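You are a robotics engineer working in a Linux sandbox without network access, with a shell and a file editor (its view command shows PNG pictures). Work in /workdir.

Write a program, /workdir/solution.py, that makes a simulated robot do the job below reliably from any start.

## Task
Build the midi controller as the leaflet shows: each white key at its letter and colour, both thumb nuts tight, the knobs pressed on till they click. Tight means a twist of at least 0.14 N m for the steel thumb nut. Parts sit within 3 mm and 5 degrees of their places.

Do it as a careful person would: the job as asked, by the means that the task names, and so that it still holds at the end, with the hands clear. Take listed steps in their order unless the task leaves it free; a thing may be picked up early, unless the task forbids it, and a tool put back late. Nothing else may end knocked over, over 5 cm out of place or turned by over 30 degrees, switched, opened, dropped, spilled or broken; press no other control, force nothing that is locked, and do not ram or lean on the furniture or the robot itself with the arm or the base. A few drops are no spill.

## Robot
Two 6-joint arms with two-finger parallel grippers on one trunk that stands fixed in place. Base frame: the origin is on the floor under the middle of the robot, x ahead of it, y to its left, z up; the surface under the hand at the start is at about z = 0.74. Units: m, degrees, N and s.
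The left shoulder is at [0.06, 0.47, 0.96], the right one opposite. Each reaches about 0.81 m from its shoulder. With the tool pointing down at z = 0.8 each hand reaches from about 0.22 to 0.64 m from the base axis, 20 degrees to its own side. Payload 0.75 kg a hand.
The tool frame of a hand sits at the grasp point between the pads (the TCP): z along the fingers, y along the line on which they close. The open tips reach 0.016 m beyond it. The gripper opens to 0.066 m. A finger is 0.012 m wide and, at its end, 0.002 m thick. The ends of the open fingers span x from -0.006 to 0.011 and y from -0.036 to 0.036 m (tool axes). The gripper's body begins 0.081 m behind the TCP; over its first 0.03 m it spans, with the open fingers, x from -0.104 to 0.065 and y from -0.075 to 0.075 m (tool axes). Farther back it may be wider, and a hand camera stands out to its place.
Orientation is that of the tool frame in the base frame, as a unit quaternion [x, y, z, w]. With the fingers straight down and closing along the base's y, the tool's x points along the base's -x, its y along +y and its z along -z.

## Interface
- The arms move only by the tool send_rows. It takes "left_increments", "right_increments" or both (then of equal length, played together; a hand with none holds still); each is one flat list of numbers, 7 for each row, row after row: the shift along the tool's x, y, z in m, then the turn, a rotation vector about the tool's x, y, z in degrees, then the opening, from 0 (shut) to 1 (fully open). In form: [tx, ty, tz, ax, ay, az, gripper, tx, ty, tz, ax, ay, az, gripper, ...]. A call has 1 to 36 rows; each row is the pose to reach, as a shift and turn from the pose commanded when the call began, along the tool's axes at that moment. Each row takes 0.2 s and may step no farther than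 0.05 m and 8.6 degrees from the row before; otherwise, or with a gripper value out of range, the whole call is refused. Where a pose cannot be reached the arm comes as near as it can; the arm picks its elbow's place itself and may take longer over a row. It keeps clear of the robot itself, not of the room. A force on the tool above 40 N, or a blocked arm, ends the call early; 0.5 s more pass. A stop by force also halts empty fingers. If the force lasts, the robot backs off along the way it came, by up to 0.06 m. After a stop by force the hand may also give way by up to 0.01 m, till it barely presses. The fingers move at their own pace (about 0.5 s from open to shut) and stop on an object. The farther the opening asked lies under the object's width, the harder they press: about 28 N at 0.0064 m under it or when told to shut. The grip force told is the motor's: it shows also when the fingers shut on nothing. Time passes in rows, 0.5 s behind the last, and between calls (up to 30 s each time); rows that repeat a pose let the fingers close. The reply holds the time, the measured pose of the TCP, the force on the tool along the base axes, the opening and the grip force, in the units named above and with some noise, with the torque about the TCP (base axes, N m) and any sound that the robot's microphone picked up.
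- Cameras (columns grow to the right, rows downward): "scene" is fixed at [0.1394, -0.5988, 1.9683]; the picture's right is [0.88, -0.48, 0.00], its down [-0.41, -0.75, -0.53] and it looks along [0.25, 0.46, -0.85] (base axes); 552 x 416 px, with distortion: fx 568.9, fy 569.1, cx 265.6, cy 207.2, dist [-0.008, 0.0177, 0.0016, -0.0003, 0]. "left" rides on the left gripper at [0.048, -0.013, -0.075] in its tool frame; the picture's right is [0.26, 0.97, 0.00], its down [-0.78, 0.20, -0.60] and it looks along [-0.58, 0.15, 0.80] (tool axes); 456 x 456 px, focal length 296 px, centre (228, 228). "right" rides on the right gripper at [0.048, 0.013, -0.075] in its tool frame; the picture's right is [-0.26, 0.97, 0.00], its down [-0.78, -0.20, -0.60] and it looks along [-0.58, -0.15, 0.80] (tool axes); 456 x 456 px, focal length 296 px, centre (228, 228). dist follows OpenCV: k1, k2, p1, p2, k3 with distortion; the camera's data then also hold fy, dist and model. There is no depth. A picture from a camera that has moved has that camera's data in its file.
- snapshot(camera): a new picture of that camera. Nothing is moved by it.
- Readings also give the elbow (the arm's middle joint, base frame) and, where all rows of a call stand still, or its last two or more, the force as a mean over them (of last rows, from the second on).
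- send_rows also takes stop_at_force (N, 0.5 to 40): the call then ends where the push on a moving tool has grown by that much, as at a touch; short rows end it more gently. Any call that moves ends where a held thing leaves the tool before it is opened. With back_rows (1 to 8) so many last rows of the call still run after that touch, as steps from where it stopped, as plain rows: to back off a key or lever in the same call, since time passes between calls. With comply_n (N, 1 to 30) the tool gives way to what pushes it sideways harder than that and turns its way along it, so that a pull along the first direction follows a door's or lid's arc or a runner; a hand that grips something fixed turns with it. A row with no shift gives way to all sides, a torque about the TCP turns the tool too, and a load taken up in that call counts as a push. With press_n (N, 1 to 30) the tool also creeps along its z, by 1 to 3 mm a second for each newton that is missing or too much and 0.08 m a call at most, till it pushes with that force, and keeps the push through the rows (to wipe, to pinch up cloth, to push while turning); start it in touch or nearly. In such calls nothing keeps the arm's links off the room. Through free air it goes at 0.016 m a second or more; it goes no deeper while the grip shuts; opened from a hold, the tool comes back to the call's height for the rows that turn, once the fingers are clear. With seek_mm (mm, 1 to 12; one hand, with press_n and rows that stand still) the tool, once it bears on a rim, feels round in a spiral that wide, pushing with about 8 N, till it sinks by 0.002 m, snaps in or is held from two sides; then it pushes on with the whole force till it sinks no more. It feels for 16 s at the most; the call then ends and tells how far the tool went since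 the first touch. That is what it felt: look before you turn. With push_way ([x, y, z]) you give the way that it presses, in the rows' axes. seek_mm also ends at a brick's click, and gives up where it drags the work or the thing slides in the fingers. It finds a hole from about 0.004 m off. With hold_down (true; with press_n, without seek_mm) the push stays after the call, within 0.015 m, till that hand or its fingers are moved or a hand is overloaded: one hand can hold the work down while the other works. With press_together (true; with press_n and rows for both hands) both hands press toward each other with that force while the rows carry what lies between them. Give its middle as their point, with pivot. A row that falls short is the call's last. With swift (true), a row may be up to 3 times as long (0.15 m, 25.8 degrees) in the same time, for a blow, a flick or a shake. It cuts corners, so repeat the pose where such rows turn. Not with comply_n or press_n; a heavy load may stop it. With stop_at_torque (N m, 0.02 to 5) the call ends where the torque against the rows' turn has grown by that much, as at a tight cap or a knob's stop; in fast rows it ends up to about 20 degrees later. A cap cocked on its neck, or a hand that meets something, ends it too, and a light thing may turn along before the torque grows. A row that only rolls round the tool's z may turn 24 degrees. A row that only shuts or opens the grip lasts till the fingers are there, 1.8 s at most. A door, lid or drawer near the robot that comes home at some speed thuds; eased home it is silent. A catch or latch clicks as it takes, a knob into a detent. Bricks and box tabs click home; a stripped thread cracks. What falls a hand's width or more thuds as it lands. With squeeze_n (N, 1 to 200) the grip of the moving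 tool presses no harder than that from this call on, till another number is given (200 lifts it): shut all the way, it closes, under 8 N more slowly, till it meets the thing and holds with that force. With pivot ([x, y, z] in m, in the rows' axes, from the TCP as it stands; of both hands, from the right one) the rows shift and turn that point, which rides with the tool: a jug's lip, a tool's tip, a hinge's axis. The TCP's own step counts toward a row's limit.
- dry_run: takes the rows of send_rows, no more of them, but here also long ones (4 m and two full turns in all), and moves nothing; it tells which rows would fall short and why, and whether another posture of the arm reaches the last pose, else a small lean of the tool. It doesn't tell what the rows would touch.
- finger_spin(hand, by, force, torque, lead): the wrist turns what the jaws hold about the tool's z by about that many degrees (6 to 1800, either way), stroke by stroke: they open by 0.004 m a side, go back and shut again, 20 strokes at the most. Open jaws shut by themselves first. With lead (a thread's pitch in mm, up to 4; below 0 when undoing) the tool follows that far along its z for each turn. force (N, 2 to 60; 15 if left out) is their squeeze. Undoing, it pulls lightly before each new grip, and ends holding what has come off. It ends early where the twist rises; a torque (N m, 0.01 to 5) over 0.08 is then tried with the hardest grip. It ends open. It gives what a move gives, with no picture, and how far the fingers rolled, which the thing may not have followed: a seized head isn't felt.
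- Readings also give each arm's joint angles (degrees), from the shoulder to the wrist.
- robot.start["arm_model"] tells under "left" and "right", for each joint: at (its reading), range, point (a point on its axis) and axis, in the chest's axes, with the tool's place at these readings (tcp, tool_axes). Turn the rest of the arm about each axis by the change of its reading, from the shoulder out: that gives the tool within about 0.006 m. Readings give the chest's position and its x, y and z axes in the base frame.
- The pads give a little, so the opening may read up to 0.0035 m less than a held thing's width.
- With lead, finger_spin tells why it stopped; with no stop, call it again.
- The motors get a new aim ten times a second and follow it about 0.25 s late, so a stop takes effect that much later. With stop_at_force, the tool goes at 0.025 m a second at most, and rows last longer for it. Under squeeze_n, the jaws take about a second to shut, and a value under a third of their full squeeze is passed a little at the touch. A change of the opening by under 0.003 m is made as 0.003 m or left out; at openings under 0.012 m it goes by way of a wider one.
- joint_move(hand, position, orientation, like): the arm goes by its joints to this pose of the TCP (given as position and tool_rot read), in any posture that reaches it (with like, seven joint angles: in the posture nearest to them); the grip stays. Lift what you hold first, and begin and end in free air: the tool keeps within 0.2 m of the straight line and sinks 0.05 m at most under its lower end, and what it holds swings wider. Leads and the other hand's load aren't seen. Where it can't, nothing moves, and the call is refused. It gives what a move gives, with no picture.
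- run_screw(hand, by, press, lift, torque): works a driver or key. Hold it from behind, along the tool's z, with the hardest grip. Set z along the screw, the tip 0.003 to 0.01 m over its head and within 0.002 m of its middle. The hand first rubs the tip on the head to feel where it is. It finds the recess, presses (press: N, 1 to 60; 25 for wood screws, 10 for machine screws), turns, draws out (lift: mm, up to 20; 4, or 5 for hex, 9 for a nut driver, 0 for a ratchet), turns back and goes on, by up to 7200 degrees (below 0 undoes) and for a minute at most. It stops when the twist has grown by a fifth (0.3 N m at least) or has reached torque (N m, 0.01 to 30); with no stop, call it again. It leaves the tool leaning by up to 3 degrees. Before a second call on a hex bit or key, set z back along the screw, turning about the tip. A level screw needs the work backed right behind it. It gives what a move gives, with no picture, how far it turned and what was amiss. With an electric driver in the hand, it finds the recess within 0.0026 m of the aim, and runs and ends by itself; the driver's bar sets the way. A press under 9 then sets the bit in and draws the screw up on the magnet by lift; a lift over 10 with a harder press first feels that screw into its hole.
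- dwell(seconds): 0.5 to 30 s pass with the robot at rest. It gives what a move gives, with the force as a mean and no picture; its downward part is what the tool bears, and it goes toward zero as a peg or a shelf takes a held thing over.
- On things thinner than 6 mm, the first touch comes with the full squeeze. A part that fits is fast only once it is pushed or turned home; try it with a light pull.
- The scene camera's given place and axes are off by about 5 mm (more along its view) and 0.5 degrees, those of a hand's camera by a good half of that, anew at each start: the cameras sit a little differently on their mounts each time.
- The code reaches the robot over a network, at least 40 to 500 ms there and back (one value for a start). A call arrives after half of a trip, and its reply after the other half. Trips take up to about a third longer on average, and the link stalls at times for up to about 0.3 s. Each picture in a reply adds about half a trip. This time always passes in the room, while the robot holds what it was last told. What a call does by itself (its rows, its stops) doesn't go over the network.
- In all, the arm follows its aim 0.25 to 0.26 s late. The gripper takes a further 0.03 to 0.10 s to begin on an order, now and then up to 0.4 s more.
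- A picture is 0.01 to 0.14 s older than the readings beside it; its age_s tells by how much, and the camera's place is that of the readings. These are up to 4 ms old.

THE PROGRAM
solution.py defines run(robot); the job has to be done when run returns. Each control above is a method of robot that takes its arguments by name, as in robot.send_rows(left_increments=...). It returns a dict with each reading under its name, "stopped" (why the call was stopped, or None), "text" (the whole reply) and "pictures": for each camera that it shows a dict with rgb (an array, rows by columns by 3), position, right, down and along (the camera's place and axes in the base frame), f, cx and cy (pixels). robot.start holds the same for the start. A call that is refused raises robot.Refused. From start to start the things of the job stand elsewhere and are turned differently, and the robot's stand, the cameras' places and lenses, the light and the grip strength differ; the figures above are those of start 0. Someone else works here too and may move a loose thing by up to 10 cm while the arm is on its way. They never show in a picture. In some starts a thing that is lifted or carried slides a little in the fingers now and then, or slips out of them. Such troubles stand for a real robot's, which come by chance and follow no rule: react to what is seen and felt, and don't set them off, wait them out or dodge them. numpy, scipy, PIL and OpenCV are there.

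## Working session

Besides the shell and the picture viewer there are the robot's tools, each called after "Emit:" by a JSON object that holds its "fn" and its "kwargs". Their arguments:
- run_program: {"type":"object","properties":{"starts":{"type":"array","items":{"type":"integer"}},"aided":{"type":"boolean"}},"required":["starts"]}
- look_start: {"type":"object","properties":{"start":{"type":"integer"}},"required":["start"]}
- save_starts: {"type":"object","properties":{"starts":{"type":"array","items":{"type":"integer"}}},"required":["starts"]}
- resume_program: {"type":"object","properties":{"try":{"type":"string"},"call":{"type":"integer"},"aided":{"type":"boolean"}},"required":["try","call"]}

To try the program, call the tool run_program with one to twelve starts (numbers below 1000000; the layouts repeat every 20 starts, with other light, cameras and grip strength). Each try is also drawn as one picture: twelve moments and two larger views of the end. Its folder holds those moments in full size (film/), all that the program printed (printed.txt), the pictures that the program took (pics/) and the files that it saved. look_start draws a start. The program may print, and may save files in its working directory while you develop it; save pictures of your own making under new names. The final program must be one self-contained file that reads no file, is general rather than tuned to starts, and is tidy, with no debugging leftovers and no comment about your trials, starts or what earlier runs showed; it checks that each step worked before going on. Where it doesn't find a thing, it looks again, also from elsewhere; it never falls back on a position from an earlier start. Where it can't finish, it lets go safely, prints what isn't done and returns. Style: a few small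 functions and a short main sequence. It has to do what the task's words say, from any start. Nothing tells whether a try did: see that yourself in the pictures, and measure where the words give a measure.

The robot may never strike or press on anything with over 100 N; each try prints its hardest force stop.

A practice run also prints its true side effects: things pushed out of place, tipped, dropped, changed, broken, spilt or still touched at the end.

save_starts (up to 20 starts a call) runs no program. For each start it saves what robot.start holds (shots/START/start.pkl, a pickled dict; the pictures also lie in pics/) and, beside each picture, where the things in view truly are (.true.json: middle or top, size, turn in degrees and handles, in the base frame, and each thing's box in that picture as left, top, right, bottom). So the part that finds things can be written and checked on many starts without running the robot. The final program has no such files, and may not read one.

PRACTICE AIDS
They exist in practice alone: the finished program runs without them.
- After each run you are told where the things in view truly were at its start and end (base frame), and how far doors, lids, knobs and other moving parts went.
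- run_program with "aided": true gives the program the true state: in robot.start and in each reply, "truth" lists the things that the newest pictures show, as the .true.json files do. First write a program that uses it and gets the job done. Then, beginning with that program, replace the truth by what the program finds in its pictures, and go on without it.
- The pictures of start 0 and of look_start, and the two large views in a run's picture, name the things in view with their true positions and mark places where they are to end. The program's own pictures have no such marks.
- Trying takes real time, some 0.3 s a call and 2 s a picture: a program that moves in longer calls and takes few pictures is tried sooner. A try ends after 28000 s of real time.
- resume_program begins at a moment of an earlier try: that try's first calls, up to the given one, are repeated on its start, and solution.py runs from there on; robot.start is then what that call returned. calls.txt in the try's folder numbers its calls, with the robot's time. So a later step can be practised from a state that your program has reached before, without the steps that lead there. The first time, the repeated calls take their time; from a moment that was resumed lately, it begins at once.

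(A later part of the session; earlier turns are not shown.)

```bash
cd /workdir; cat src/f_find.py
```

```text
# ---------------------------------------------------------------- finding things

# Hues against the mat: log(red / green) and log(blue / green).
HUES = {'mat': (0, 0), 'grey': (0.12, 0.11), 'wood': (0.32, -0.29), 'cheek': (0.38, -0.05), 'felt': (1.3, 0.15),
        'blue': (-0.16, 0.32), 'orange': (0.72, -1.05), 'green': (-0.7, -0.6)}
CELL = 2.0
GRID = np.dstack(np.meshgrid(np.arange(180, 800, CELL), np.arange(-700, 700, CELL), indexing='ij'))


def tint(view):
    """The picture as two hues and a brightness, all against the mat's colour."""
    if view.tints is None:
        logs = np.log((cv2.GaussianBlur(view.rgb, (0, 0), 1.0) + 4) / (view.arm.mat_colour + 4))
        view.tints = np.dstack([logs[..., 0] - logs[..., 1], logs[..., 2] - logs[..., 1], logs.mean(2)]).astype(np.float32)
        view.tints[(view.smooth.min(2) > 200) & (view.smooth.max(2) > 240), :2] = HUES['grey']  # overexposed
    return view.tints


def colour_masks(tints):
    nearest = norm(tints[..., None, :2] - np.array(list(HUES.values()), np.float32)).argmin(-1)
    masks = {name: nearest == k for k, name in enumerate(HUES)}
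    masks['bare'] = masks['mat'] | masks['wood'] | masks['cheek']
    masks['mat'] = masks['mat'] & (tints[..., 2] > -0.7)
    masks['white'] = masks['grey'] & (tints[..., 2] > 0.2)
    masks['dark'] = masks['grey'] & (tints[..., 2] < 0.1) | (tints[..., 2] < -0.85)
    masks['black'] = masks['dark'] | masks['grey'] & (tints[..., 2] < 0.85)
    masks['strip'] = masks['grey'] & (tints[..., 2] > -0.4) | masks['green']
    masks['table'] = (masks['wood'] | masks['cheek']) & (tints[..., 2] > -0.7)
    masks['steel'] = masks['grey'] & (tints[..., 2] > -1.1)
    masks['orange'] = masks['orange'] | (tints[..., 0] > 0.43) & (tints[..., 1] < -0.2)  # glare pales the knobs' tops
    masks['green'] = masks['green'] | (tints[..., :2].max(-1) < -0.18)
    return masks


def floor_plan(views, z):
    """Colour masks of the table from above at height z, each spot from the view that shows it most steeply."""
    points = lifted(GRID.reshape(-1, 2), z)
    tints, best = np.zeros((len(points), 3), np.float32), np.full(len(points), 0.55)
    for view in views:
        steep = unit(view.camera[:3, 3] - points)[:, 2] * view.shows(points)
        uv = pixel(apply(inv(view.camera), points)).reshape(GRID.shape)
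        better = steep > best
        tints[better], best[better] = view.colours(uv, tint(view)).reshape(-1, 3)[better], steep[better]
    seen = (best > 0.55).reshape(GRID.shape[:2])
    return {name: mask & seen for name, mask in colour_masks(tints.reshape(seen.shape + (3,))).items()} | {'seen': seen}


def stencil(length, width, yaw):
    r = int(np.hypot(length, width) / 2 / CELL) + 6
    x, y = np.meshgrid(*[np.arange(-r, r + 1) * CELL] * 2, indexing='ij')
    c, s = np.cos(np.radians(yaw)), np.sin(np.radians(yaw))
    return np.maximum(abs(c * x + s * y) - length / 2, abs(c * y - s * x) - width / 2)


def bars(mask, clutter, length, width, count, zone=True):
    """Level poses of the patches in mask that look most like a bar of that size without clutter round it, best first."""
    best, angle = np.zeros(mask.shape, np.float32), np.zeros(mask.shape)
    for yaw in np.arange(0, 180, np.clip(600 / length, 4, 45)):
        outside = stencil(length, width, yaw)
        core, rim = outside <= 0, (outside > 5) & (outside < 12)
        score = cv2.filter2D(mask.astype(np.float32), -1, core / core.sum()) - cv2.filter2D(clutter.astype(np.float32), -1, rim / rim.sum())
        angle[score > best] = yaw
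        best = np.maximum(best, score * zone)
    found = []
    while len(found) < count and best.max() > 0.2:
        i = np.unravel_index(best.argmax(), best.shape)
        found.append(shift(*GRID[i]) @ turn('z', angle[i]))
        local = abs((GRID - GRID[i]) @ found[-1][:2, :2])
        best[(local[..., 0] < 0.6 * length + 4) & (local[..., 1] < 0.6 * width + 6)] = 0
    return found


def best_views(views, points, others, count):
    """The views that show these points best: whole, near and from above."""
    def worth(view):
        to = view.camera[:3, 3] - points.mean(0)
        return view.shows(points, others).mean() ** 2 * (0.3 + unit(to)[2]) / norm(to)
    near = [(worth(view), k) for k, view in enumerate(views) if norm(view.camera[:3, 3] - points.mean(0)) < 480]
    return [views[k] for value, k in sorted(near, reverse=True)[:count] if value > 0.25 * max(near)[0] > 0]


def tints_at(views, points, others):
    found = [view.colours(pixel(apply(inv(view.camera), points))[None], tint(view))[0][view.shows(points, others)] for view in views]
    return np.vstack(found)


def backdrop(view, points):
    """The spots of the table that the view shows behind these points."""
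    eye = view.camera[:3, 3]
    return eye + (points - eye) * (eye[2] - TABLE_Z) / (eye[2] - points[:, 2:])


def stands_out(part, T, views, others):
    """How well the part at T is set off by bare table round it, from 0 to 1, as far as the table shows there."""
    around = np.vstack([tints_at([view], backdrop(view, apply(T, part.halo)), [*others, (part.shape, T)]) for view in views])
    if len(around) < 0.15 * len(part.halo) * len(views):
        return 1
    return np.interp(colour_masks(around)['bare'].mean(), (0, 0.45, 0.85, 0.98), (0, 0.7, 0.75, 1))


def brightness(view, T, points, others):
    return tints_at([view], apply(T, points), others)[:, 2]


def wrong_way_up(T, views, others):
    """Whether a view shows a bore in the top of the knob at T, or none in its foot. The two ends have the same outline."""
    for view, z in itertools.product(views, (0, KNOB_TOP)):
        if unit(apply(inv(T), view.camera[:3, 3]) - (0, 0, z))[2] * (1 if z else -1) > 0.4:
            middle, rim = (brightness(view, T, lifted(circle(0, 0, radius), z), others) for radius in (1.8, 5.5))
            if min(len(middle), len(rim)) > 8 and (np.median(rim) - np.percentile(middle, 15) > 0.2) == bool(z):
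                return True
    return False


def pin_shows(seat, view):
    """Whether the bright tip of the hinge pin sticks out of the black key in this seat."""
    tip = brightness(view, seat, [(38.9 + x, y, z) for x in (-1, 0, 1) for y in (-1, 0, 1) for z in (15.8, 17.8)], ())
    key = brightness(view, seat, [(x, y, 14.8) for x in (30, 32, 34) for y in (-3, 0, 3)], ())
    return min(len(tip), len(key)) > 0 and np.percentile(tip, 85) - np.median(key) > 0.34


def colour_match(part, T, views, others):
    """How well the colours agree with the part at T, from 0 to 1; a white key's label has to be its own."""
    tints = tints_at(views, apply(T, part.inside), others)
    if not len(tints):
        return 0
    masks = colour_masks(tints)
    match = min(1, masks['grey' if part.kind == 'white' else part.colour].mean() / {'nut': 0.4, 'knob': 0.5, 'black': 0.6}.get(part.kind, 0.75))
    if part.kind == 'black':
        match *= masks['felt'].mean() < 0.02
    if part.kind == 'knob' and wrong_way_up(T, views, others):
        match *= 0.2
    if part.kind == 'strip':
        board = tints_at(views, apply(T, [(x, y, 2) for x in range(-85, 86, 10) for y in (-8.7, 8.7)]), others)
        match *= len(board) and np.mean(board[:, 0] < -0.15) > 0.3
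    if part.kind == 'white':
        match *= np.interp(np.percentile(tints[:, 2], 75), (-0.5, 0.2), (0, 1))
        label = tints_at(views, apply(T, [(x, y, 15) for x in (-61, -58, -55) for y in (-4.4, 4.4)]), others) if T[2, 2] > 0.7 else ()
        if len(label) > 2:
            hue = unit(np.median(label[:, :2], 0) - HUES['grey'])
            match *= 1 if hue @ unit(np.subtract(WHITE_KEYS[part.name[:-4]][1], HUES['grey'])) > 0.87 else 0.3
    return match


def refine(part, views, T, others, span=8, swing=8):
    """Fits the part near T. The result's score tells how surely it is there."""
    views = best_views(views, apply(T, part.inside), others, 3)
    if not views:
        return Fit(T)
    T = slide(views[0], part.shape, T, span, 0.1 if part.round else swing, others)
    found = fit(views, part.shape, T, T, (8, 8, 8, 12, 6 + 6 * part.round, 8), others, (7, 4, 3, 2))
    shown = max(view.shows(apply(found.T, part.inside), others).mean() for view in views)
    found.score = found.share * min(1, found.count / 40, shown / 0.5) * colour_match(part, found.T, views, others) * stands_out(part, found.T, views, others)
    return found


def resting(part, rest, ground):
    """The part turned by rest, with its middle over the origin and its lowest point at height ground."""
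    return shift(*-apply(rest, part.middle)[:2], ground - apply(rest, part.corners)[:, 2].min()) @ rest


def propped(part, spot, rest, support):
    """The part turned by rest over a level spot, sloping lengthwise as it would come to lie on these heights."""
    lying = resting(part, rest, 0)
    length, width, _ = np.ptp(apply(lying, part.corners), axis=0)
    under = np.array([(x, y, 0) for x in np.arange(2 - length / 2, length / 2 - 1, CELL) for y in (-0.2 * width, 0.2 * width)])
    tops = support[tuple(cells(apply(spot, under)).T)]
    height, _, slope = min(((tops + under[:, 0] * np.tan(np.radians(a))).max(), abs(a), a) for a in ((0,) if part.round else range(-30, 31, 2)))
    return shift(z=height) @ spot @ turn('y', slope) @ lying


def spot_under(part, T):
    return shift(*apply(T, part.middle)[:2]) @ turn('z', heading(T))


def best_of(fits):
    return max(fits, key=lambda found: found.score)


def identify(part, views, spots, others, ground):
    """The best fit of the part at these level spots. An unusual way of lying has to fit clearly better."""
    best, support = Fit(None), np.maximum(np.maximum(ground, TABLE_Z), heights(others))
    for rests, odds in RESTS[part.round]:
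        if best.score > 0.85 * odds:
            break
        for spot, rest in itertools.product(spots, rests):
            for yaw in (0,) if part.round and abs(rest[2, 2]) > 0.99 else (0, 180):
                found = refine(part, views, propped(part, spot @ turn('z', yaw), rest, support), others)
                # the dark floor along the table's edge looks much like a black key
                found.score *= odds * (part.kind != 'black' or on_table(ground, apply(found.T, part.middle), 10))
                best = best_of([best, found])
    return best


def patches(part, mask, clutter, count, zone=True):
    length, width, _ = np.ptp(part.corners, axis=0) * {'nut': 0.7, 'white': (1, 0.75, 1), 'strip': (1, 0.75, 1)}.get(part.kind, (1, 1.1, 1))
    return bars(mask, clutter, length, width, count, zone)


def search(part, views, plan, others, ground):
    """The best fit of the part on the table. Behind the mat, among the things that are no part of the kit, it has to fit better."""
    vacant = heights(others, 3) == 0
    mask = plan[part.colour] & vacant & (cv2.dilate(ground, np.ones((5, 5))) > 0)
    clutter = ~plan['bare'] & vacant & ((ground > 0) | ~plan['dark'])
    back = apply(inv(others[0][1]), lifted(GRID.reshape(-1, 2), MAT_Z))[:, 0].reshape(ground.shape) > 185
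    best = Fit(None)
    for zone, odds in ((~back, 1), (back, 0.7)):
        if best.score < 0.85 * odds:
            found = identify(part, views, patches(part, mask, clutter, 10 if part.kind == 'white' else 6, zone), others, ground)
            found.score *= odds
            best = best_of([best, found])
    return best


def changes(view, case, before, case_before):
    """Where on and beside the case the view differs from an earlier one that was taken from the same place."""
    points = apply(inv(case), lifted(GRID.reshape(-1, 2), MAT_Z + 35))
    shown, tints = (abs(points[:, :2] + (5, 0)) < (115, 145)).all(1), []
    for v, T in ((view, case), (before, case_before)):
        shown &= v.shows(apply(T, points))
        tints.append(v.colours(pixel(apply(inv(v.camera) @ T, points)).reshape(GRID.shape), tint(v)))
    now, then, near = *tints, np.ones((3, 3), np.uint8)
    now = now - np.median((now - then).reshape(-1, 3)[shown], axis=0)
    beyond = np.maximum(np.maximum(now - cv2.dilate(then, near), cv2.erode(then, near) - now), 0)
    changed = shown.reshape(GRID.shape[:2]) & (norm(beyond) > 0.15)
    return cv2.morphologyEx(changed.astype(np.uint8), cv2.MORPH_CLOSE, np.ones((5, 5), np.uint8)) > 0


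def cells(points):
    return np.clip(((points[..., :2] - GRID[0, 0]) / CELL).round().astype(int), 0, np.array(GRID.shape[:2]) - 1)


def on_table(ground, point, margin):
    return bool(ground[tuple(cells(point[:2] + circle(0, 0, margin)).T)].all())


def heights(things, margin=0):
    """The tops of these (shape, pose) pairs on the plan's grid; zero where there is none."""
    top = np.zeros(GRID.shape[:2], np.float32)
    blocks = [apply(T, corners) for shape, T in things for corners in shape.corners]
    for corners in sorted(blocks, key=lambda corners: corners[:, 2].max()):
        hull = cv2.convexHull(cells(corners)[:, ::-1].astype(np.int32))
        cv2.fillConvexPoly(top, hull, float(corners[:, 2].max()))
        if margin:
            cv2.polylines(top, [hull], True, float(corners[:, 2].max()), int(2 * margin / CELL))
    return top


def ground_plan(views):
    """Heights of the table and the mat on the plan's grid; zero where there is no table."""
    def solid(name, z):
        return cv2.morphologyEx(floor_plan(views, z)[name].astype(np.uint8), cv2.MORPH_OPEN, np.ones((5, 5), np.uint8))
    labels, stats = cv2.connectedComponentsWithStats(cv2.dilate(solid('mat', MAT_Z), np.ones((3, 3), np.uint8)))[1:3]
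    large = np.isin(labels, 1 + np.flatnonzero(stats[1:, cv2.CC_STAT_AREA] > 0.2 * stats[1:, cv2.CC_STAT_AREA].max()))
    box = cv2.boxPoints(cv2.minAreaRect(np.argwhere(large)[:, ::-1].astype(np.int32))).round().astype(np.int32)
    mat = cv2.fillConvexPoly(np.zeros(large.shape, np.uint8), box, 1)
    table = cv2.morphologyEx(solid('table', TABLE_Z) | mat, cv2.MORPH_CLOSE, np.ones((21, 21), np.uint8), borderValue=0)
    return np.where(mat, MAT_Z, table * TABLE_Z).astype(np.float32)


def spot_case(view, shape=CASE):
    """Finds the case in one picture by a wooden cheek, wherever it stands and however the camera is off."""
    def attempt(T, depth):
        T = pose(at=depth * unit(T[:3, 3] - view.camera[:3, 3])) @ T
        return fit([view], shape, slide(view, shape, T, 26, 9), T, (30, 30, 25, 8, 8, 8), (), (14, 8, 5, 3, 2))
    cheek, fits = floor_plan([view], MAT_Z + 32)['cheek'], [Fit(None)]
    starts = [shift(z=MAT_Z) @ bar @ turn('z', yaw) @ shift(4.5, STUD_Y * side)
              for bar in bars(cheek, cheek, 165, 26, 3) for yaw in (0, 180) for side in (-1, 1)]
    for _ in range(3):
        for depth, T in itertools.product((0, 35, -30), starts):
            fits.append(attempt(T, depth))
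            if fits[-1].share > 0.75 and fits[-1].count > 150:
                return fits[-1]
        fits = sorted((found for found in fits if found.count > 150), key=lambda found: -found.share)
        starts = [found.T @ shift(y=y) for found in fits[:3] for y in (0, -PITCH, PITCH)]
    return fits[0] if fits and fits[0].share > 0.66 else None


# ---------------------------------------------------------------- calibration


def solve_errors(arm, sightings, case):
    def misses(error):
        base, mount, zero = arm.corrections(error)
        return np.r_[np.hstack([weight @ gap(seen, inv(base @ forward(arm.side, q + zero) @ mount) @ case)
                                for q, seen, weight in sightings]), error / ERROR_SPREAD]
    solved = least_squares(misses, np.zeros(18), loss='soft_l1', f_scale=2, x_scale=ERROR_SPREAD)
    arm.base, arm.mount, arm.zero = arm.corrections(solved.x)
    arm.error = solved.x  # DEV
    return np.sqrt(np.mean(solved.fun ** 2))


def sighting(view, found):
    spread = np.linalg.inv(found.info + 1e-3 * np.eye(6)) + np.diag([0.1, 0.1, 0.1, 0.03, 0.03, 0.03]) ** 2
    return view.q, inv(view.camera) @ found.T, np.linalg.cholesky(np.linalg.inv(spread)).T


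def mat_colour(view, case):
    """The mat's colour: its brightness beside the case, and its hue as it follows from the case's grey hinge bed."""
    def median(points):
        return np.median(view.colours(pixel(apply(inv(view.camera) @ case, points))[None])[0][view.shows(apply(case, points))], axis=0)
    ring = median(lifted([(x, y) for x in range(-115, 111, 10) for y in range(-135, 136, 10) if abs(x + 5) > 95 or abs(y) > 130], 0))
    bed = (median(lifted([(54, y) for y in range(-85, 86, 2)], 19.4)) + 4) / np.exp([HUES['grey'][0], 0, HUES['grey'][1]])
    return bed / bed.mean() * (ring.mean() + 4) - 4


def first_sight(arm):
    for x, y in ((510, 30), (510, -100), (510, 200), (380, 30), (510, 380), (380, 250)):
        poses = viewpoints(arm, (x, -y * SIGN[arm.side], MAT_Z), 340, MAT_Z + 150, rolls=(0,))
        if poses:
            arm.travel(min(poses, key=lambda p: p[0])[1], MAT_Z + 150)
            view = arm.look()
            found = spot_case(view)
            if found:
                return view, found
    raise Stuck('the case is not to be seen')


def calibrate(arm, case=None):
    """Looks at the case with the wrist in many postures and solves for the arm's errors. Returns the case's pose."""
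    view, found = first_sight(arm)
    if case is None:
        case = shift(*found.T[:2, 3], MAT_Z) @ turn('z', heading(found.T))
    sightings, colours = [sighting(view, found)], []
    solve_errors(arm, sightings, case)
    for k, roll in enumerate((0, 35, 70, 105, 60, 10, -35, -70, -110, -150, -175, -190)):
        poses = viewpoints(arm, case[:3, 3] + (0, 0, 20), (250, 215)[k % 2], MAT_Z + 100, rolls=(-roll * SIGN[arm.side],))
        if not poses:
            continue
        arm.travel(min(poses, key=lambda p: p[0] / 100 + p[1][:2, 2] @ (np.cos(2.4 * k), np.sin(2.4 * k)))[1], MAT_Z + 100)
        view = arm.look()
        found = fit([view], CASE, slide(view, CASE, case, 20 if len(sightings) < 5 else 8, 4), case, (20, 20, 20, 4, 4, 4), (), (12, 6, 3, 2))
        if found.share < 0.65:
            found = spot_case(view) or found
        log(k, arm.q.round(), round(found.share, 2), int(found.count), gap(case, found.T).round(1))  # DEV
        if found.share > 0.65 and found.count > 150:
            sightings.append(sighting(view, found))
            colours.append(mat_colour(view, found.T))
            misfit = solve_errors(arm, sightings[len(sightings) > 3:], case)
    log('calibrated', len(sightings), round(misfit, 2), arm.error.round(1))  # DEV
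    arm.mat_colour, arm.calibrated = np.nanmedian(colours, 0), True
    return case


def look_down(arm, target, distance=280, aside=(0, 0)):
    """A picture of target, if the arm can take one: from as straight above as it gets, or leaning aside by these slopes."""
    floor = MAT_Z + 0.7 * distance - 60
    poses = [T for _, T in viewpoints(arm, target, distance, floor, (0,))]
    if not poses:
        return []
    eye = target + distance * unit((*aside, 1))
    arm.grip = 0 if arm.held else FULL_OPENING
    arm.travel(min(poses, key=lambda T: 57 * norm((T @ arm.mount)[:3, 3] - eye) / distance + max(0, T[0, 3] - 520)), max(floor, MAT_Z + 85))
    return [arm.look()]


def sweep(arm, home, offset):
    """Pictures of the arm's half of the table."""
    spots = [(x, y) for x, way in ((30, 1), (-110, -1), (-240, 1)) for y in (20, 230, 440)[::way]]
    return [view for x, y in spots for view in look_down(arm, home[:3, 3] + (x + offset, -(y + 1.5 * offset) * SIGN[arm.side], 0))]
```

```bash
cd /workdir; cat src/g_bench.py src/h_plan.py
```

```text
# ---------------------------------------------------------------- what is known of the table


class Bench:
    def __init__(self, robot):
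        self.robot, self.arms, self.parts = robot, [Arm(robot, side) for side in SIGN], kit()
        self.case = self.home = self.ground = self.before = None
        self.bare, self.offsets = np.zeros(GRID.shape[:2], bool), itertools.cycle((0, 25, -25))

    def others(self, part=None):
        """The case with what is in it, then the parts that lie about, all but this part."""
        parts = [p for p in self.parts if p is not part and all(p is not arm.held for arm in self.arms)]
        return [(assembly(tuple(p for p in parts if p.seated)), self.case)] + [(p.shape, p.T) for p in parts if not p.seated and p.T is not None]

    def clear(self, shape, T, part=None, margin=1.0):
        """Whether the shape at T keeps off the ground and off everything but part."""
        skin = apply(T, shape.skin)
        ground = np.min([self.ground[tuple(cells(skin[:, :2] + doubt).T)] for doubt in circle(0, 0, 10, 4)], axis=0)
        return ((skin[:, 2] > ground + margin).all()
                and not any(shape.touches(other, inv(T) @ at, margin) for other, at in self.others(part)))

    def partner(self, arm):
        return self.arms[1 - self.arms.index(arm)]

    def use(self, arm):
        self.partner(arm).park()
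        return arm

    def nearest_arm(self, point):
        return self.use(min(self.arms, key=lambda arm: norm(apply(arm.base, shoulder(arm.side)) - point)))

    def map(self, views):
        """The plan of the table in these views; notes where it is bare."""
        plan = floor_plan(views, MAT_Z + 10)
        bare = np.where(self.ground == MAT_Z, plan['mat'], plan['table'] & (self.ground > 0))
        self.bare = np.where(plan['seen'], bare, self.bare)
        return plan

    def vacate(self, part):
        """Notes as bare the place that the part leaves, unless it lay on something."""
        corners = apply(part.T, part.corners)
        if corners[:, 2].min() < MAT_Z + 4:
            self.bare |= heights([(part.shape, part.T)], 8) > 0


PADS = shift(2.4, 0, 12)
HELD_SPREAD = np.array([2, 0.4, 2, 0.7, 3, 0.5])


def see_case(bench, views, part=None):
    """Corrects the case's pose by views of it. Returns whether it was there."""
    (shape, T), *others = bench.others(part)
    view = views[-1]
    if part is not None and part.T is not None:
        others.append((part.shape, view.tool @ view.arm.in_hand if part is view.arm.held else part.T))
    level, best = shift(*T[:2, 3], MAT_Z) @ turn('z', heading(T)), Fit(None)
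    for span in (0, 12):
        if best.share < 0.65:
            start = slide(view, shape, level, span, 4, others) if span else level
            best = max(best, fit(views, shape, start, level, (5, 5, 1.5, 0.4, 0.4, 2), others, (10, 5, 3, 2)), key=lambda f: f.share)
    log('  case', round(best.share, 2), int(best.count), None if best.T is None else (gap(T, best.T), round(best.T[2, 3] - MAT_Z, 1)))  # DEV
    if best.share > 0.42 and best.count > 25:
        bench.case = best.T
    return bench.case is best.T


def locate_case(bench, arm, part=None):
    """Looks for the case from above. Returns the view."""
    for dy in (0, 100, -100):
        for view in look_down(arm, bench.case[:3, 3] + (0, dy, 0), 280):
            if see_case(bench, [view], part):
                return view
            bench.case = getattr(spot_case(view, bench.others(part)[0][0]), 'T', bench.case)
            if see_case(bench, [view], part):
                return view
    raise Mishap('the case is not to be seen')


def remember(bench, arm):
    """Keeps a picture of the case as it is now, against which a thing that falls on it will show."""
    bench.before = locate_case(bench, arm), bench.case


def see_pin(bench, view, part):
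    """Shifts the case so that the stud or shaft for the held part is just where the view shows it."""
    tip, held = bench.case @ part.seat @ shift(z=part.entry), [(part.shape, view.tool @ view.arm.in_hand)]
    fits = [fit([view], PINS[part.kind], tip @ shift(x, y), tip, (2, 2, 0.05, 0.05, 0.05, 0.05), held, (4, 3, 2)) for x, y in circle(0, 0, 1, 4)]
    found = max(fits, key=lambda found: found.share)
    log('  pin', round(found.share, 2), int(found.count), gap(tip, found.T)[:2])  # DEV
    if found.share > 0.5:
        bench.case = pose(at=(found.T - tip)[:3, 3]) @ bench.case


def see_held(view):
    """Corrects the pose of the held part, which the pads leave free to slide and to pivot between them."""
    arm, best = view.arm, Fit(None)
    if arm.empty():
        raise Mishap(f'the {arm.held.name} is no longer in the fingers')
    for slides in ((0,), (0, -5, 5)):
        for x, z, angle in itertools.product(slides, slides, (0,) if arm.held.round else (0, -8, 8)) if best.share < 0.62 else ():
            start = view.tool @ PADS @ shift(x, 0, z) @ turn('y', angle) @ inv(PADS) @ arm.gripped
            found = fit([view], arm.held.shape, start, start, HELD_SPREAD, (), (8, 5, 3, 2), inv(arm.gripped) @ PADS)
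            found.score = found.share - 0.025 * np.hypot(x, z) - 0.01 * abs(angle)
            best = best_of([best, found])
    if best.share > 0.4:
        arm.in_hand = inv(view.tool) @ best.T
    moved = gap(PADS, arm.in_hand @ inv(arm.gripped) @ PADS)
    log('  held', round(best.share, 2), int(best.count), moved, 'w', round(arm.opening, 1))  # DEV
    if norm(moved / HELD_SPREAD) > 2:
        arm.gripped = arm.in_hand
    return view.tool @ arm.in_hand


def levelled(part, T):
    """T without the slight roll or lean that a fit leaves in a thing which lies flat."""
    middle = pose(at=apply(T, part.middle))
    if part.round:
        lean = np.degrees(np.arccos(T[2, 2].clip(-1, 1)))
        flat = 90 * round(lean / 90)
        lean = flat if abs(lean - flat) < 17 else lean
        return middle @ turn('z', np.degrees(np.arctan2(T[1, 2], T[0, 2]))) @ turn('y', lean) @ pose(at=-part.middle)
    now = T[:3, min((1, 2), key=lambda k: abs(T[2, k]))]
    if abs(now[2]) > 0.1:
        return T
    return middle @ pose(Rotation.align_vectors([now * (1, 1, 0)], [now])[0].as_matrix()) @ inv(middle) @ T


def see_part(bench, view, part):
    """Fits the part near where it is thought to be."""
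    others = bench.others(part)
    spread = ((6, 6, 2, 3, 2) if part.T[2, 2] > 0.7 else (5, 5, 5, 5, 5)) + (0.01 if part.round else 6,)
    fits = [fit([view], part.shape, T, part.T, spread, others, (8, 4, 3, 2)) for T in (part.T, slide(view, part.shape, part.T, 8, 0.1 if part.round else 6, others))]
    found = max(fits, key=lambda found: found.share)
    colours = colour_match(part, found.T, [view], others) * stands_out(part, found.T, [view], others)
    found.score = found.share * min(1, found.count / 15) * max(colours, 0.5 * (part.kind == 'nut'))  # steel mirrors what is round it
    log('  part', part.name, round(found.score, 2), round(found.share, 2), int(found.count), gap(part.T, found.T))  # DEV
    return found


def seat_fit(bench, views, part):
    """Fits the part in its seat or just over it."""
    seat, others = bench.case @ part.seat, bench.others(part)
    spread = (0.7, 1.5 if part.kind == 'strip' else 0.7, 5, 1.5, 0.5 if part.round else 3, 0.5)
    starts = itertools.product({0, part.proud}, ((8, 5, 3, 2), (3, 2)))
    found = max((fit(views, part.shape, seat @ shift(z=z), seat, spread, others, reaches) for z, reaches in starts), key=lambda found: found.share)
    found.score = found.share * min(1, found.count / 12) * colour_match(part, found.T, views, others)
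    log('  seat', part.name, round(found.score, 2), round(found.share, 2), int(found.count), (apply(inv(seat) @ found.T, part.holes) - part.holes).ravel())  # DEV
    return found


def sits(bench, views, part, found):
    """Whether this fit has the part in its seat."""
    seat = bench.case @ part.seat
    T = inv(seat) @ found.T
    miss = apply(T, part.holes) - part.holes
    sure = found.score > {'white': 0.6, 'black': 0.33}.get(part.kind, 0.4)
    hinged = part.kind != 'black' or any(pin_shows(seat, view) for view in views)
    return sure and hinged and T[2, 2] > 0.98 and abs(miss[:, :2]).max() < 2.2 and miss[:, 2].max() < 3.7 + part.proud


def inspect(bench, arm, part):
    """Makes sure, from near and from above, that the part is in its seat, and keeps a picture of the case as it is now."""
    near = arm.look()
    see_case(bench, [near], part)
    against_case = inv(bench.case) @ near.camera
    far = locate_case(bench, arm, part)
    near.camera = bench.case @ against_case
    found = seat_fit(bench, [near, far], part)
    [shot(view, [bench.others(part)[0], (part.shape, found.T)], 'in ' + part.name) for view in (near, far)]  # DEV
    if not sits(bench, [near, far], part, found):
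        raise Mishap(f'the {part.name} does not seem to sit right')
    part.T, part.seated, bench.before = found.T, True, (far, bench.case)


def look_closer(bench, part):
    """Looks from two sides at where the part seems to be, at the ends of a round one that lies. Returns whether it is there."""
    middle = apply(part.T, part.middle)
    arm = bench.nearest_arm(middle)
    aside = 0.75 * unit(part.T[:2, 2]) if part.round and abs(part.T[2, 2]) < 0.5 else np.array([0, 0.4])
    views = look_down(arm, middle, 185, -aside) + look_down(arm, middle, 185, aside)
    near = len(views) and CASE.touches(part.shape, inv(bench.case) @ part.T, 30) and see_case(bench, views, part)
    others = bench.others(part)
    spots = [spot_under(part, part.T) @ shift(x) for x in ((0,) if part.round else (0, -15, 15))]
    found = best_of([refine(part, views, part.T, others), identify(part, views, spots, others, bench.ground)])
    if near:
        seated = seat_fit(bench, views, part)
        benefit = 0.25 if part.kind == 'black' else 0.1  # between its neighbours a black key shows few edges
        part.seated = sits(bench, views, part, seated) and seated.score + benefit > found.score or sits(bench, views, part, found)
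        found = seated if part.seated else found
    log('closer', part.name, part.seated, round(found.score, 2), found.T[:3, 3], found.T[:3, 2])  # DEV
    [shot(view, [(part.shape, found.T)], 'closer ' + part.name) for view in views]  # DEV
    part.T = levelled(part, found.T) if part.seated or found.score > 0.4 else None
    if part.seated:
        remember(bench, arm)
    return part.T is not None


def find(bench, part):
    """Looks for a part that has got away: in its seat, on the case and on the table round where it was last."""
    part.seated, arm = False, bench.use(bench.before[0].arm)
    arm.grip = FULL_OPENING
    arm.travel(bench.before[0].tool, MAT_Z + 140)
    view = arm.look()
    views = [view if see_case(bench, [view], part) else locate_case(bench, arm, part)]
    changed = changes(views[0], bench.case, *bench.before)
    spots = patches(part, changed, changed, 2)
    if part.T is not None:
        spots.append(spot_under(part, part.T))
        last = spots[-1][:3, 3] + (0, 0, MAT_Z)
        views += [view for dx in (20, -60) for view in look_down(bench.nearest_arm(last), last + (dx, 0, 0))]
    others = bench.others(part)
    fits = [search(part, views, bench.map(views), others, bench.ground), identify(part, views, spots, others, bench.ground), seat_fit(bench, views[:1], part)]
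    log('find', part.name, [(round(f.score, 2), None if f.T is None else f.T[:3, 3].round()) for f in fits], len(spots))  # DEV
    save('find%d' % bench.robot.n, dict(views=[pack(v) for v in views], before=pack(bench.before[0]), case_before=bench.before[1], state=state_of(bench), part=bench.parts.index(part), truth=bench.robot.truth))  # DEV
    for found in sorted(fits, key=lambda found: -found.score):
        part.T = found.T
        if found.score > 0.25 and look_closer(bench, part):
            return
    part.T = None


def spot_all(bench, views):
    """Finds the loose parts in these views: those that have stayed where they were, then the clear ones, then the rest.
    Returns those that need a closer look."""
    plan, doubtful = bench.map(views), []
    loose = sorted((part for part in bench.parts if not part.seated), key=lambda part: -np.ptp(part.corners, axis=0)[0])
    for part in loose:
        if part.T is not None and refine(part, views, part.T, bench.others(part)).score < 0.4:
            part.T = None
    for sure, part in itertools.product((0.55, 0.25), loose):
        if part.T is None:
            found = search(part, views, plan, bench.others(part), bench.ground)
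            log('spot', part.name, round(found.score, 2), None if found.T is None else (found.T[:3, 3], found.T[:3, 2]))  # DEV
            if found.score > sure:
                part.T = levelled(part, found.T)
                if found.score < 0.55 or part.T[2, 2] < 0.9:
                    doubtful.append(part)
    return doubtful


def survey(bench):
    """Looks over the whole table, each time from other places, and more closely at what is in doubt."""
    views, offset = [], next(bench.offsets)
    for arm in bench.arms:
        if not arm.calibrated:
            bench.case = bench.home = calibrate(bench.use(arm), bench.home)
        views += sweep(bench.use(arm), bench.home, offset)
    if bench.ground is None:
        bench.ground = ground_plan(views)
    save('survey%d' % offset, dict(case=bench.case, views=[pack(v) for v in views]))  # DEV
    for part in spot_all(bench, views):
        look_closer(bench, part)


# ---------------------------------------------------------------- choosing grips


def strain(stretches, spare=14):
    """The cost of reaching this far, with so much of the arm's length kept for corrections."""
    return np.where(stretches < FULL_STRETCH - spare, np.maximum(stretches - 545, 0) ** 2 / 1500, np.inf)


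def stance(bench, arm, part, tool, width, T, drop=0, spare=14, rough=False):
    """The best way to have the tool (in the part's frame) on the part at T, or up to drop over it: the cost and the part's pose.
    With rough, the hand may lean against the part's own axes and the fingertips may graze what lies beside it."""
    def cost(S):
        U = T @ S @ tool
        return strain(stretch(arm.side, inv(arm.base) @ U), spare) + 8 * U[2, 1] ** 2 + (arm.joints(U)[5] / 400) ** 2 + 10 * (1 - S[2, 2])
    pads = pose(at=(tool @ PADS)[:3, 3])
    leans = [pads @ turn('x', angle) @ inv(pads) for angle in (-26, -13, 13, 26) if rough and not part.round]
    ways = [(cost(S), T @ S) for S in part.turns + leans if (T @ S @ tool)[2, 2] < -0.55]
    for price, way in sorted(ways, key=lambda way: way[0]):
        if price < 8 and arm.reaches(way @ tool) and arm.free(vantage(way @ tool)):
            for z in np.arange(0, drop + 0.1, 1.0):
                if bench.clear(hand_shape(round(width + 7)), shift(z=z + 3 * rough) @ way @ tool, part, 1 - 2 * rough):
                    return price + 0.05 * z, shift(z=z) @ way
    return np.inf, None


def holds(bench, part, T, drop=0, rough=False):
    """The cost of each arm and grip that can hold the part at T."""
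    costs = {(arm, grip): stance(bench, arm, part, grip.T, grip.width, T, drop, rough=rough)[0] + grip.cost / 2
             for arm in bench.arms for grip in part.grips}
    return {hold: cost for hold, cost in costs.items() if np.isfinite(cost)}


def free_spots(bench, part, rest):
    """Poses in which the part, turned by rest, would lie on bare, even ground with room round it."""
    taken, (length, width, _) = heights(bench.others(part), 2) > 0, np.ptp(part.corners, axis=0)
    bare = cv2.morphologyEx(bench.bare.astype(np.uint8), cv2.MORPH_CLOSE, np.ones((2, 2), np.uint8)) > 0
    if part.T is not None and apply(part.T, part.corners)[:, 2].min() < MAT_Z + 4:
        bare |= heights([(part.shape, part.T)], 4) > 0
    spots, margin = [], 4 if rest[2, 2] > 0.9 else 25
    for yaw, z in itertools.product(range(0, 360, 15 if not part.round else 360 if rest[2, 2] > 0.9 else 45), (MAT_Z, TABLE_Z)):
        room, foot = stencil(length, width + 8, yaw) < 5, stencil(0.7 * length + 2 * margin, width + 2 * margin, yaw) < 0
        free = cv2.erode((~taken & (bare | (bench.ground < z))).astype(np.uint8), room.astype(np.uint8), borderValue=0)
        free &= cv2.erode((bench.ground == z).astype(np.uint8), foot.astype(np.uint8), borderValue=0)
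        free &= cv2.erode((bench.ground <= z).astype(np.uint8), room.astype(np.uint8))
        lying = turn('z', yaw) @ resting(part, rest, z)
        spots += [shift(x, y) @ lying for x, y in GRID[::4, ::4][free[::4, ::4] > 0]]
    return np.array(spots).reshape(-1, 4, 4)


def reach_costs(part, spots, options):
    """For each spot, what each of the options (arm and grip, with a cost of its own) would cost there, going by reach alone."""
    costs = np.full((len(spots), len(options)), np.inf)
    for k, ((arm, grip), cost) in enumerate(options.items()):
        for tool in (S @ grip.T for S in part.turns):
            if (spots[0] @ tool)[2, 2] < -0.55 and abs(spots[0] @ tool)[2, 1] < 0.2:
                stretches = norm(spots[:, :3] @ tool @ (0, 0, -HAND, 1) - apply(arm.base, shoulder(arm.side)))
                costs[:, k] = np.minimum(costs[:, k], cost + strain(stretches + 2))
    return costs


def stopover(bench, part, stages, liking, rest=np.eye(4), drop=0):
    """A free spot that suits one hold of each stage, and the hold of the first stage for it."""
    spots = free_spots(bench, part, rest)
    if not len(spots) or not all(stages):
        return None
    costs = [reach_costs(part, spots, options) for options in stages]
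    total = sum(c.min(1) for c in costs) + liking(spots[:, :3, 3])
    for radius in range(18, 120, 2):
        k = total.argmin()
        if not np.isfinite(total[k]):
            break
        chosen = [next((hold for hold in (list(options)[i] for i in np.argsort(c[k])[:40] if np.isfinite(c[k, i]))
                        if stance(bench, hold[0], part, hold[1].T, hold[1].width + 4, spots[k], drop)[1] is not None), None)
                  for options, c in zip(stages, costs)]
        if all(chosen):
            return *chosen[0], spots[k]
        total[(norm(spots[:, :3, 3] - spots[k, :3, 3]) < radius) & (spots[:, :3, 1] @ spots[k, :3, 1] > 0.93)] = np.inf
    return None


def lay_down(bench, part, takes):
    """A move that lays a round part on its side where a hand can then stand it up."""
    onward = {(arm, grip): grip.cost for arm in bench.arms for grip in part.grips if grip.upright}
    return stopover(bench, part, [takes, onward], lambda at: norm(at[:, :2] - (370, 0)) / 100, turn('y', 90))


def meeting(bench, giver, part, tool, width):
    """A pose of the part in the air where the other hand can take it by its top from the giver, and that hand's grip."""
    taker = bench.partner(giver)
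    grips = [grip for grip in part.grips if grip.upright and apply(grip.T, HAND_POINTS[:4])[:, 2].min() > 25]
    for grip in sorted(grips, key=lambda grip: abs(grip.T[:3, 2] @ tool[:3, 2]) + grip.cost / 4):
        other, a, b = shift(z=-5) @ grip.T, tool[:3, 2], grip.T[:3, 2]
        if abs(a @ b) < 0.5 and not hand_shape(round(width)).touches(hand_shape(round(grip.width + 12)), inv(tool) @ other, 10):
            turned = pose(Rotation.align_vectors([(0, 0, -1), (0, SIGN[giver.side], 0)], [a + b, a - b])[0].as_matrix())
            T = shift(350, 0, MAT_Z + 100) @ turned @ pose(at=-(tool + other)[:3, 3] / 2)
            T = shift(z=max(0, MAT_Z + 75 - apply(T, part.corners)[:, 2].min())) @ T
            if giver.reaches(T @ tool, 10) and taker.reaches(T @ other, 10):
                return T, other, grip.width
    return None


def best_move(bench, part, takes, puts):
    for slack in ({'black': 1, 'nut': 1, 'knob': 1}.get(part.kind, 2), np.inf):
        good = {hold: cost for hold, cost in puts.items() if cost < min(puts.values()) + slack}
        direct = [hold for hold in takes if hold in good]
        if direct:
            return *min(direct, key=lambda hold: takes[hold] + good[hold]), 'seat'
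        move = stopover(bench, part, [takes, good], lambda at: norm(at - bench.case[:3, 3]) / 200)
        if move:
            return move
    if part.round:
        return lay_down(bench, part, takes)
    return next(((arm, grip, 'hand') for arm, grip in sorted(takes, key=takes.get) if meeting(bench, arm, part, grip.T, grip.width)), None)


def plan_move(bench, part):
    """The next move on the part's way to its seat: the arm, the grip and the goal, which is the seat, a spot on the table
    where it changes grips, or the other hand."""
    puts = {hold: cost for hold, cost in holds(bench, part, bench.case @ part.seat, part.drop).items() if hold[1].upright}
    if not puts:
        raise Mishap(f'the place of the {part.name} is out of reach')
    return best_move(bench, part, holds(bench, part, part.T), puts) or best_move(bench, part, holds(bench, part, part.T, rough=True), puts)


def plan_shove(bench, part):
    """An arm, a pose of its shut fingers behind the part, and a level shift by which they push it to where it can be gripped."""
    for wanted, distance, angle in itertools.product((20, 1), (30, 55, 80), range(0, 360, 45 if part.round else 90)):
        way = spot_under(part, part.T) @ turn('z', angle)
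        rear, _, low = apply(inv(way) @ part.T, part.corners).min(0)
        there, push = pose(at=distance * way[:3, 0]) @ part.T, (distance + 12) * way[:3, 0]
        if not (on_table(bench.ground, apply(there, part.middle), 25) and bench.clear(part.shape, shift(z=4) @ there, part, -2)
                and len(holds(bench, part, there, rough=True)) >= wanted):
            continue
        for pitch, yaw, flip, arm in itertools.product((0, 15, 30, 40), range(0, 360, 30), (1, 0), bench.arms):
            start = way @ shift(rear - 12, 0, low + 4) @ turn('z', yaw) @ Grip((0, 0, 0), 0, pitch, flip).T
            tools = [pose(at=share * push) @ start for share in (0, 0.5, 1)]
            if all(arm.reaches(tool, 12) and bench.clear(hand_shape(0), tool, part if k else None, -2) for k, tool in enumerate(tools)):
                return arm, start, push
    raise Mishap(f'there is no way to bring the {part.name} to its place')


def plan_aside(bench, part, case):
    """The move that takes the part to one side of the table, if possible to where it is handy for the case at that pose."""
    def liking(at):
        return abs(abs(at[:, 1]) - 370) / 40 + abs(at[:, 0] - 420) / 100
    takes = holds(bench, part, part.T) or holds(bench, part, part.T, rough=True)
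    return stopover(bench, part, [takes, holds(bench, part, case @ part.seat)], liking) or stopover(bench, part, [takes], liking)
```

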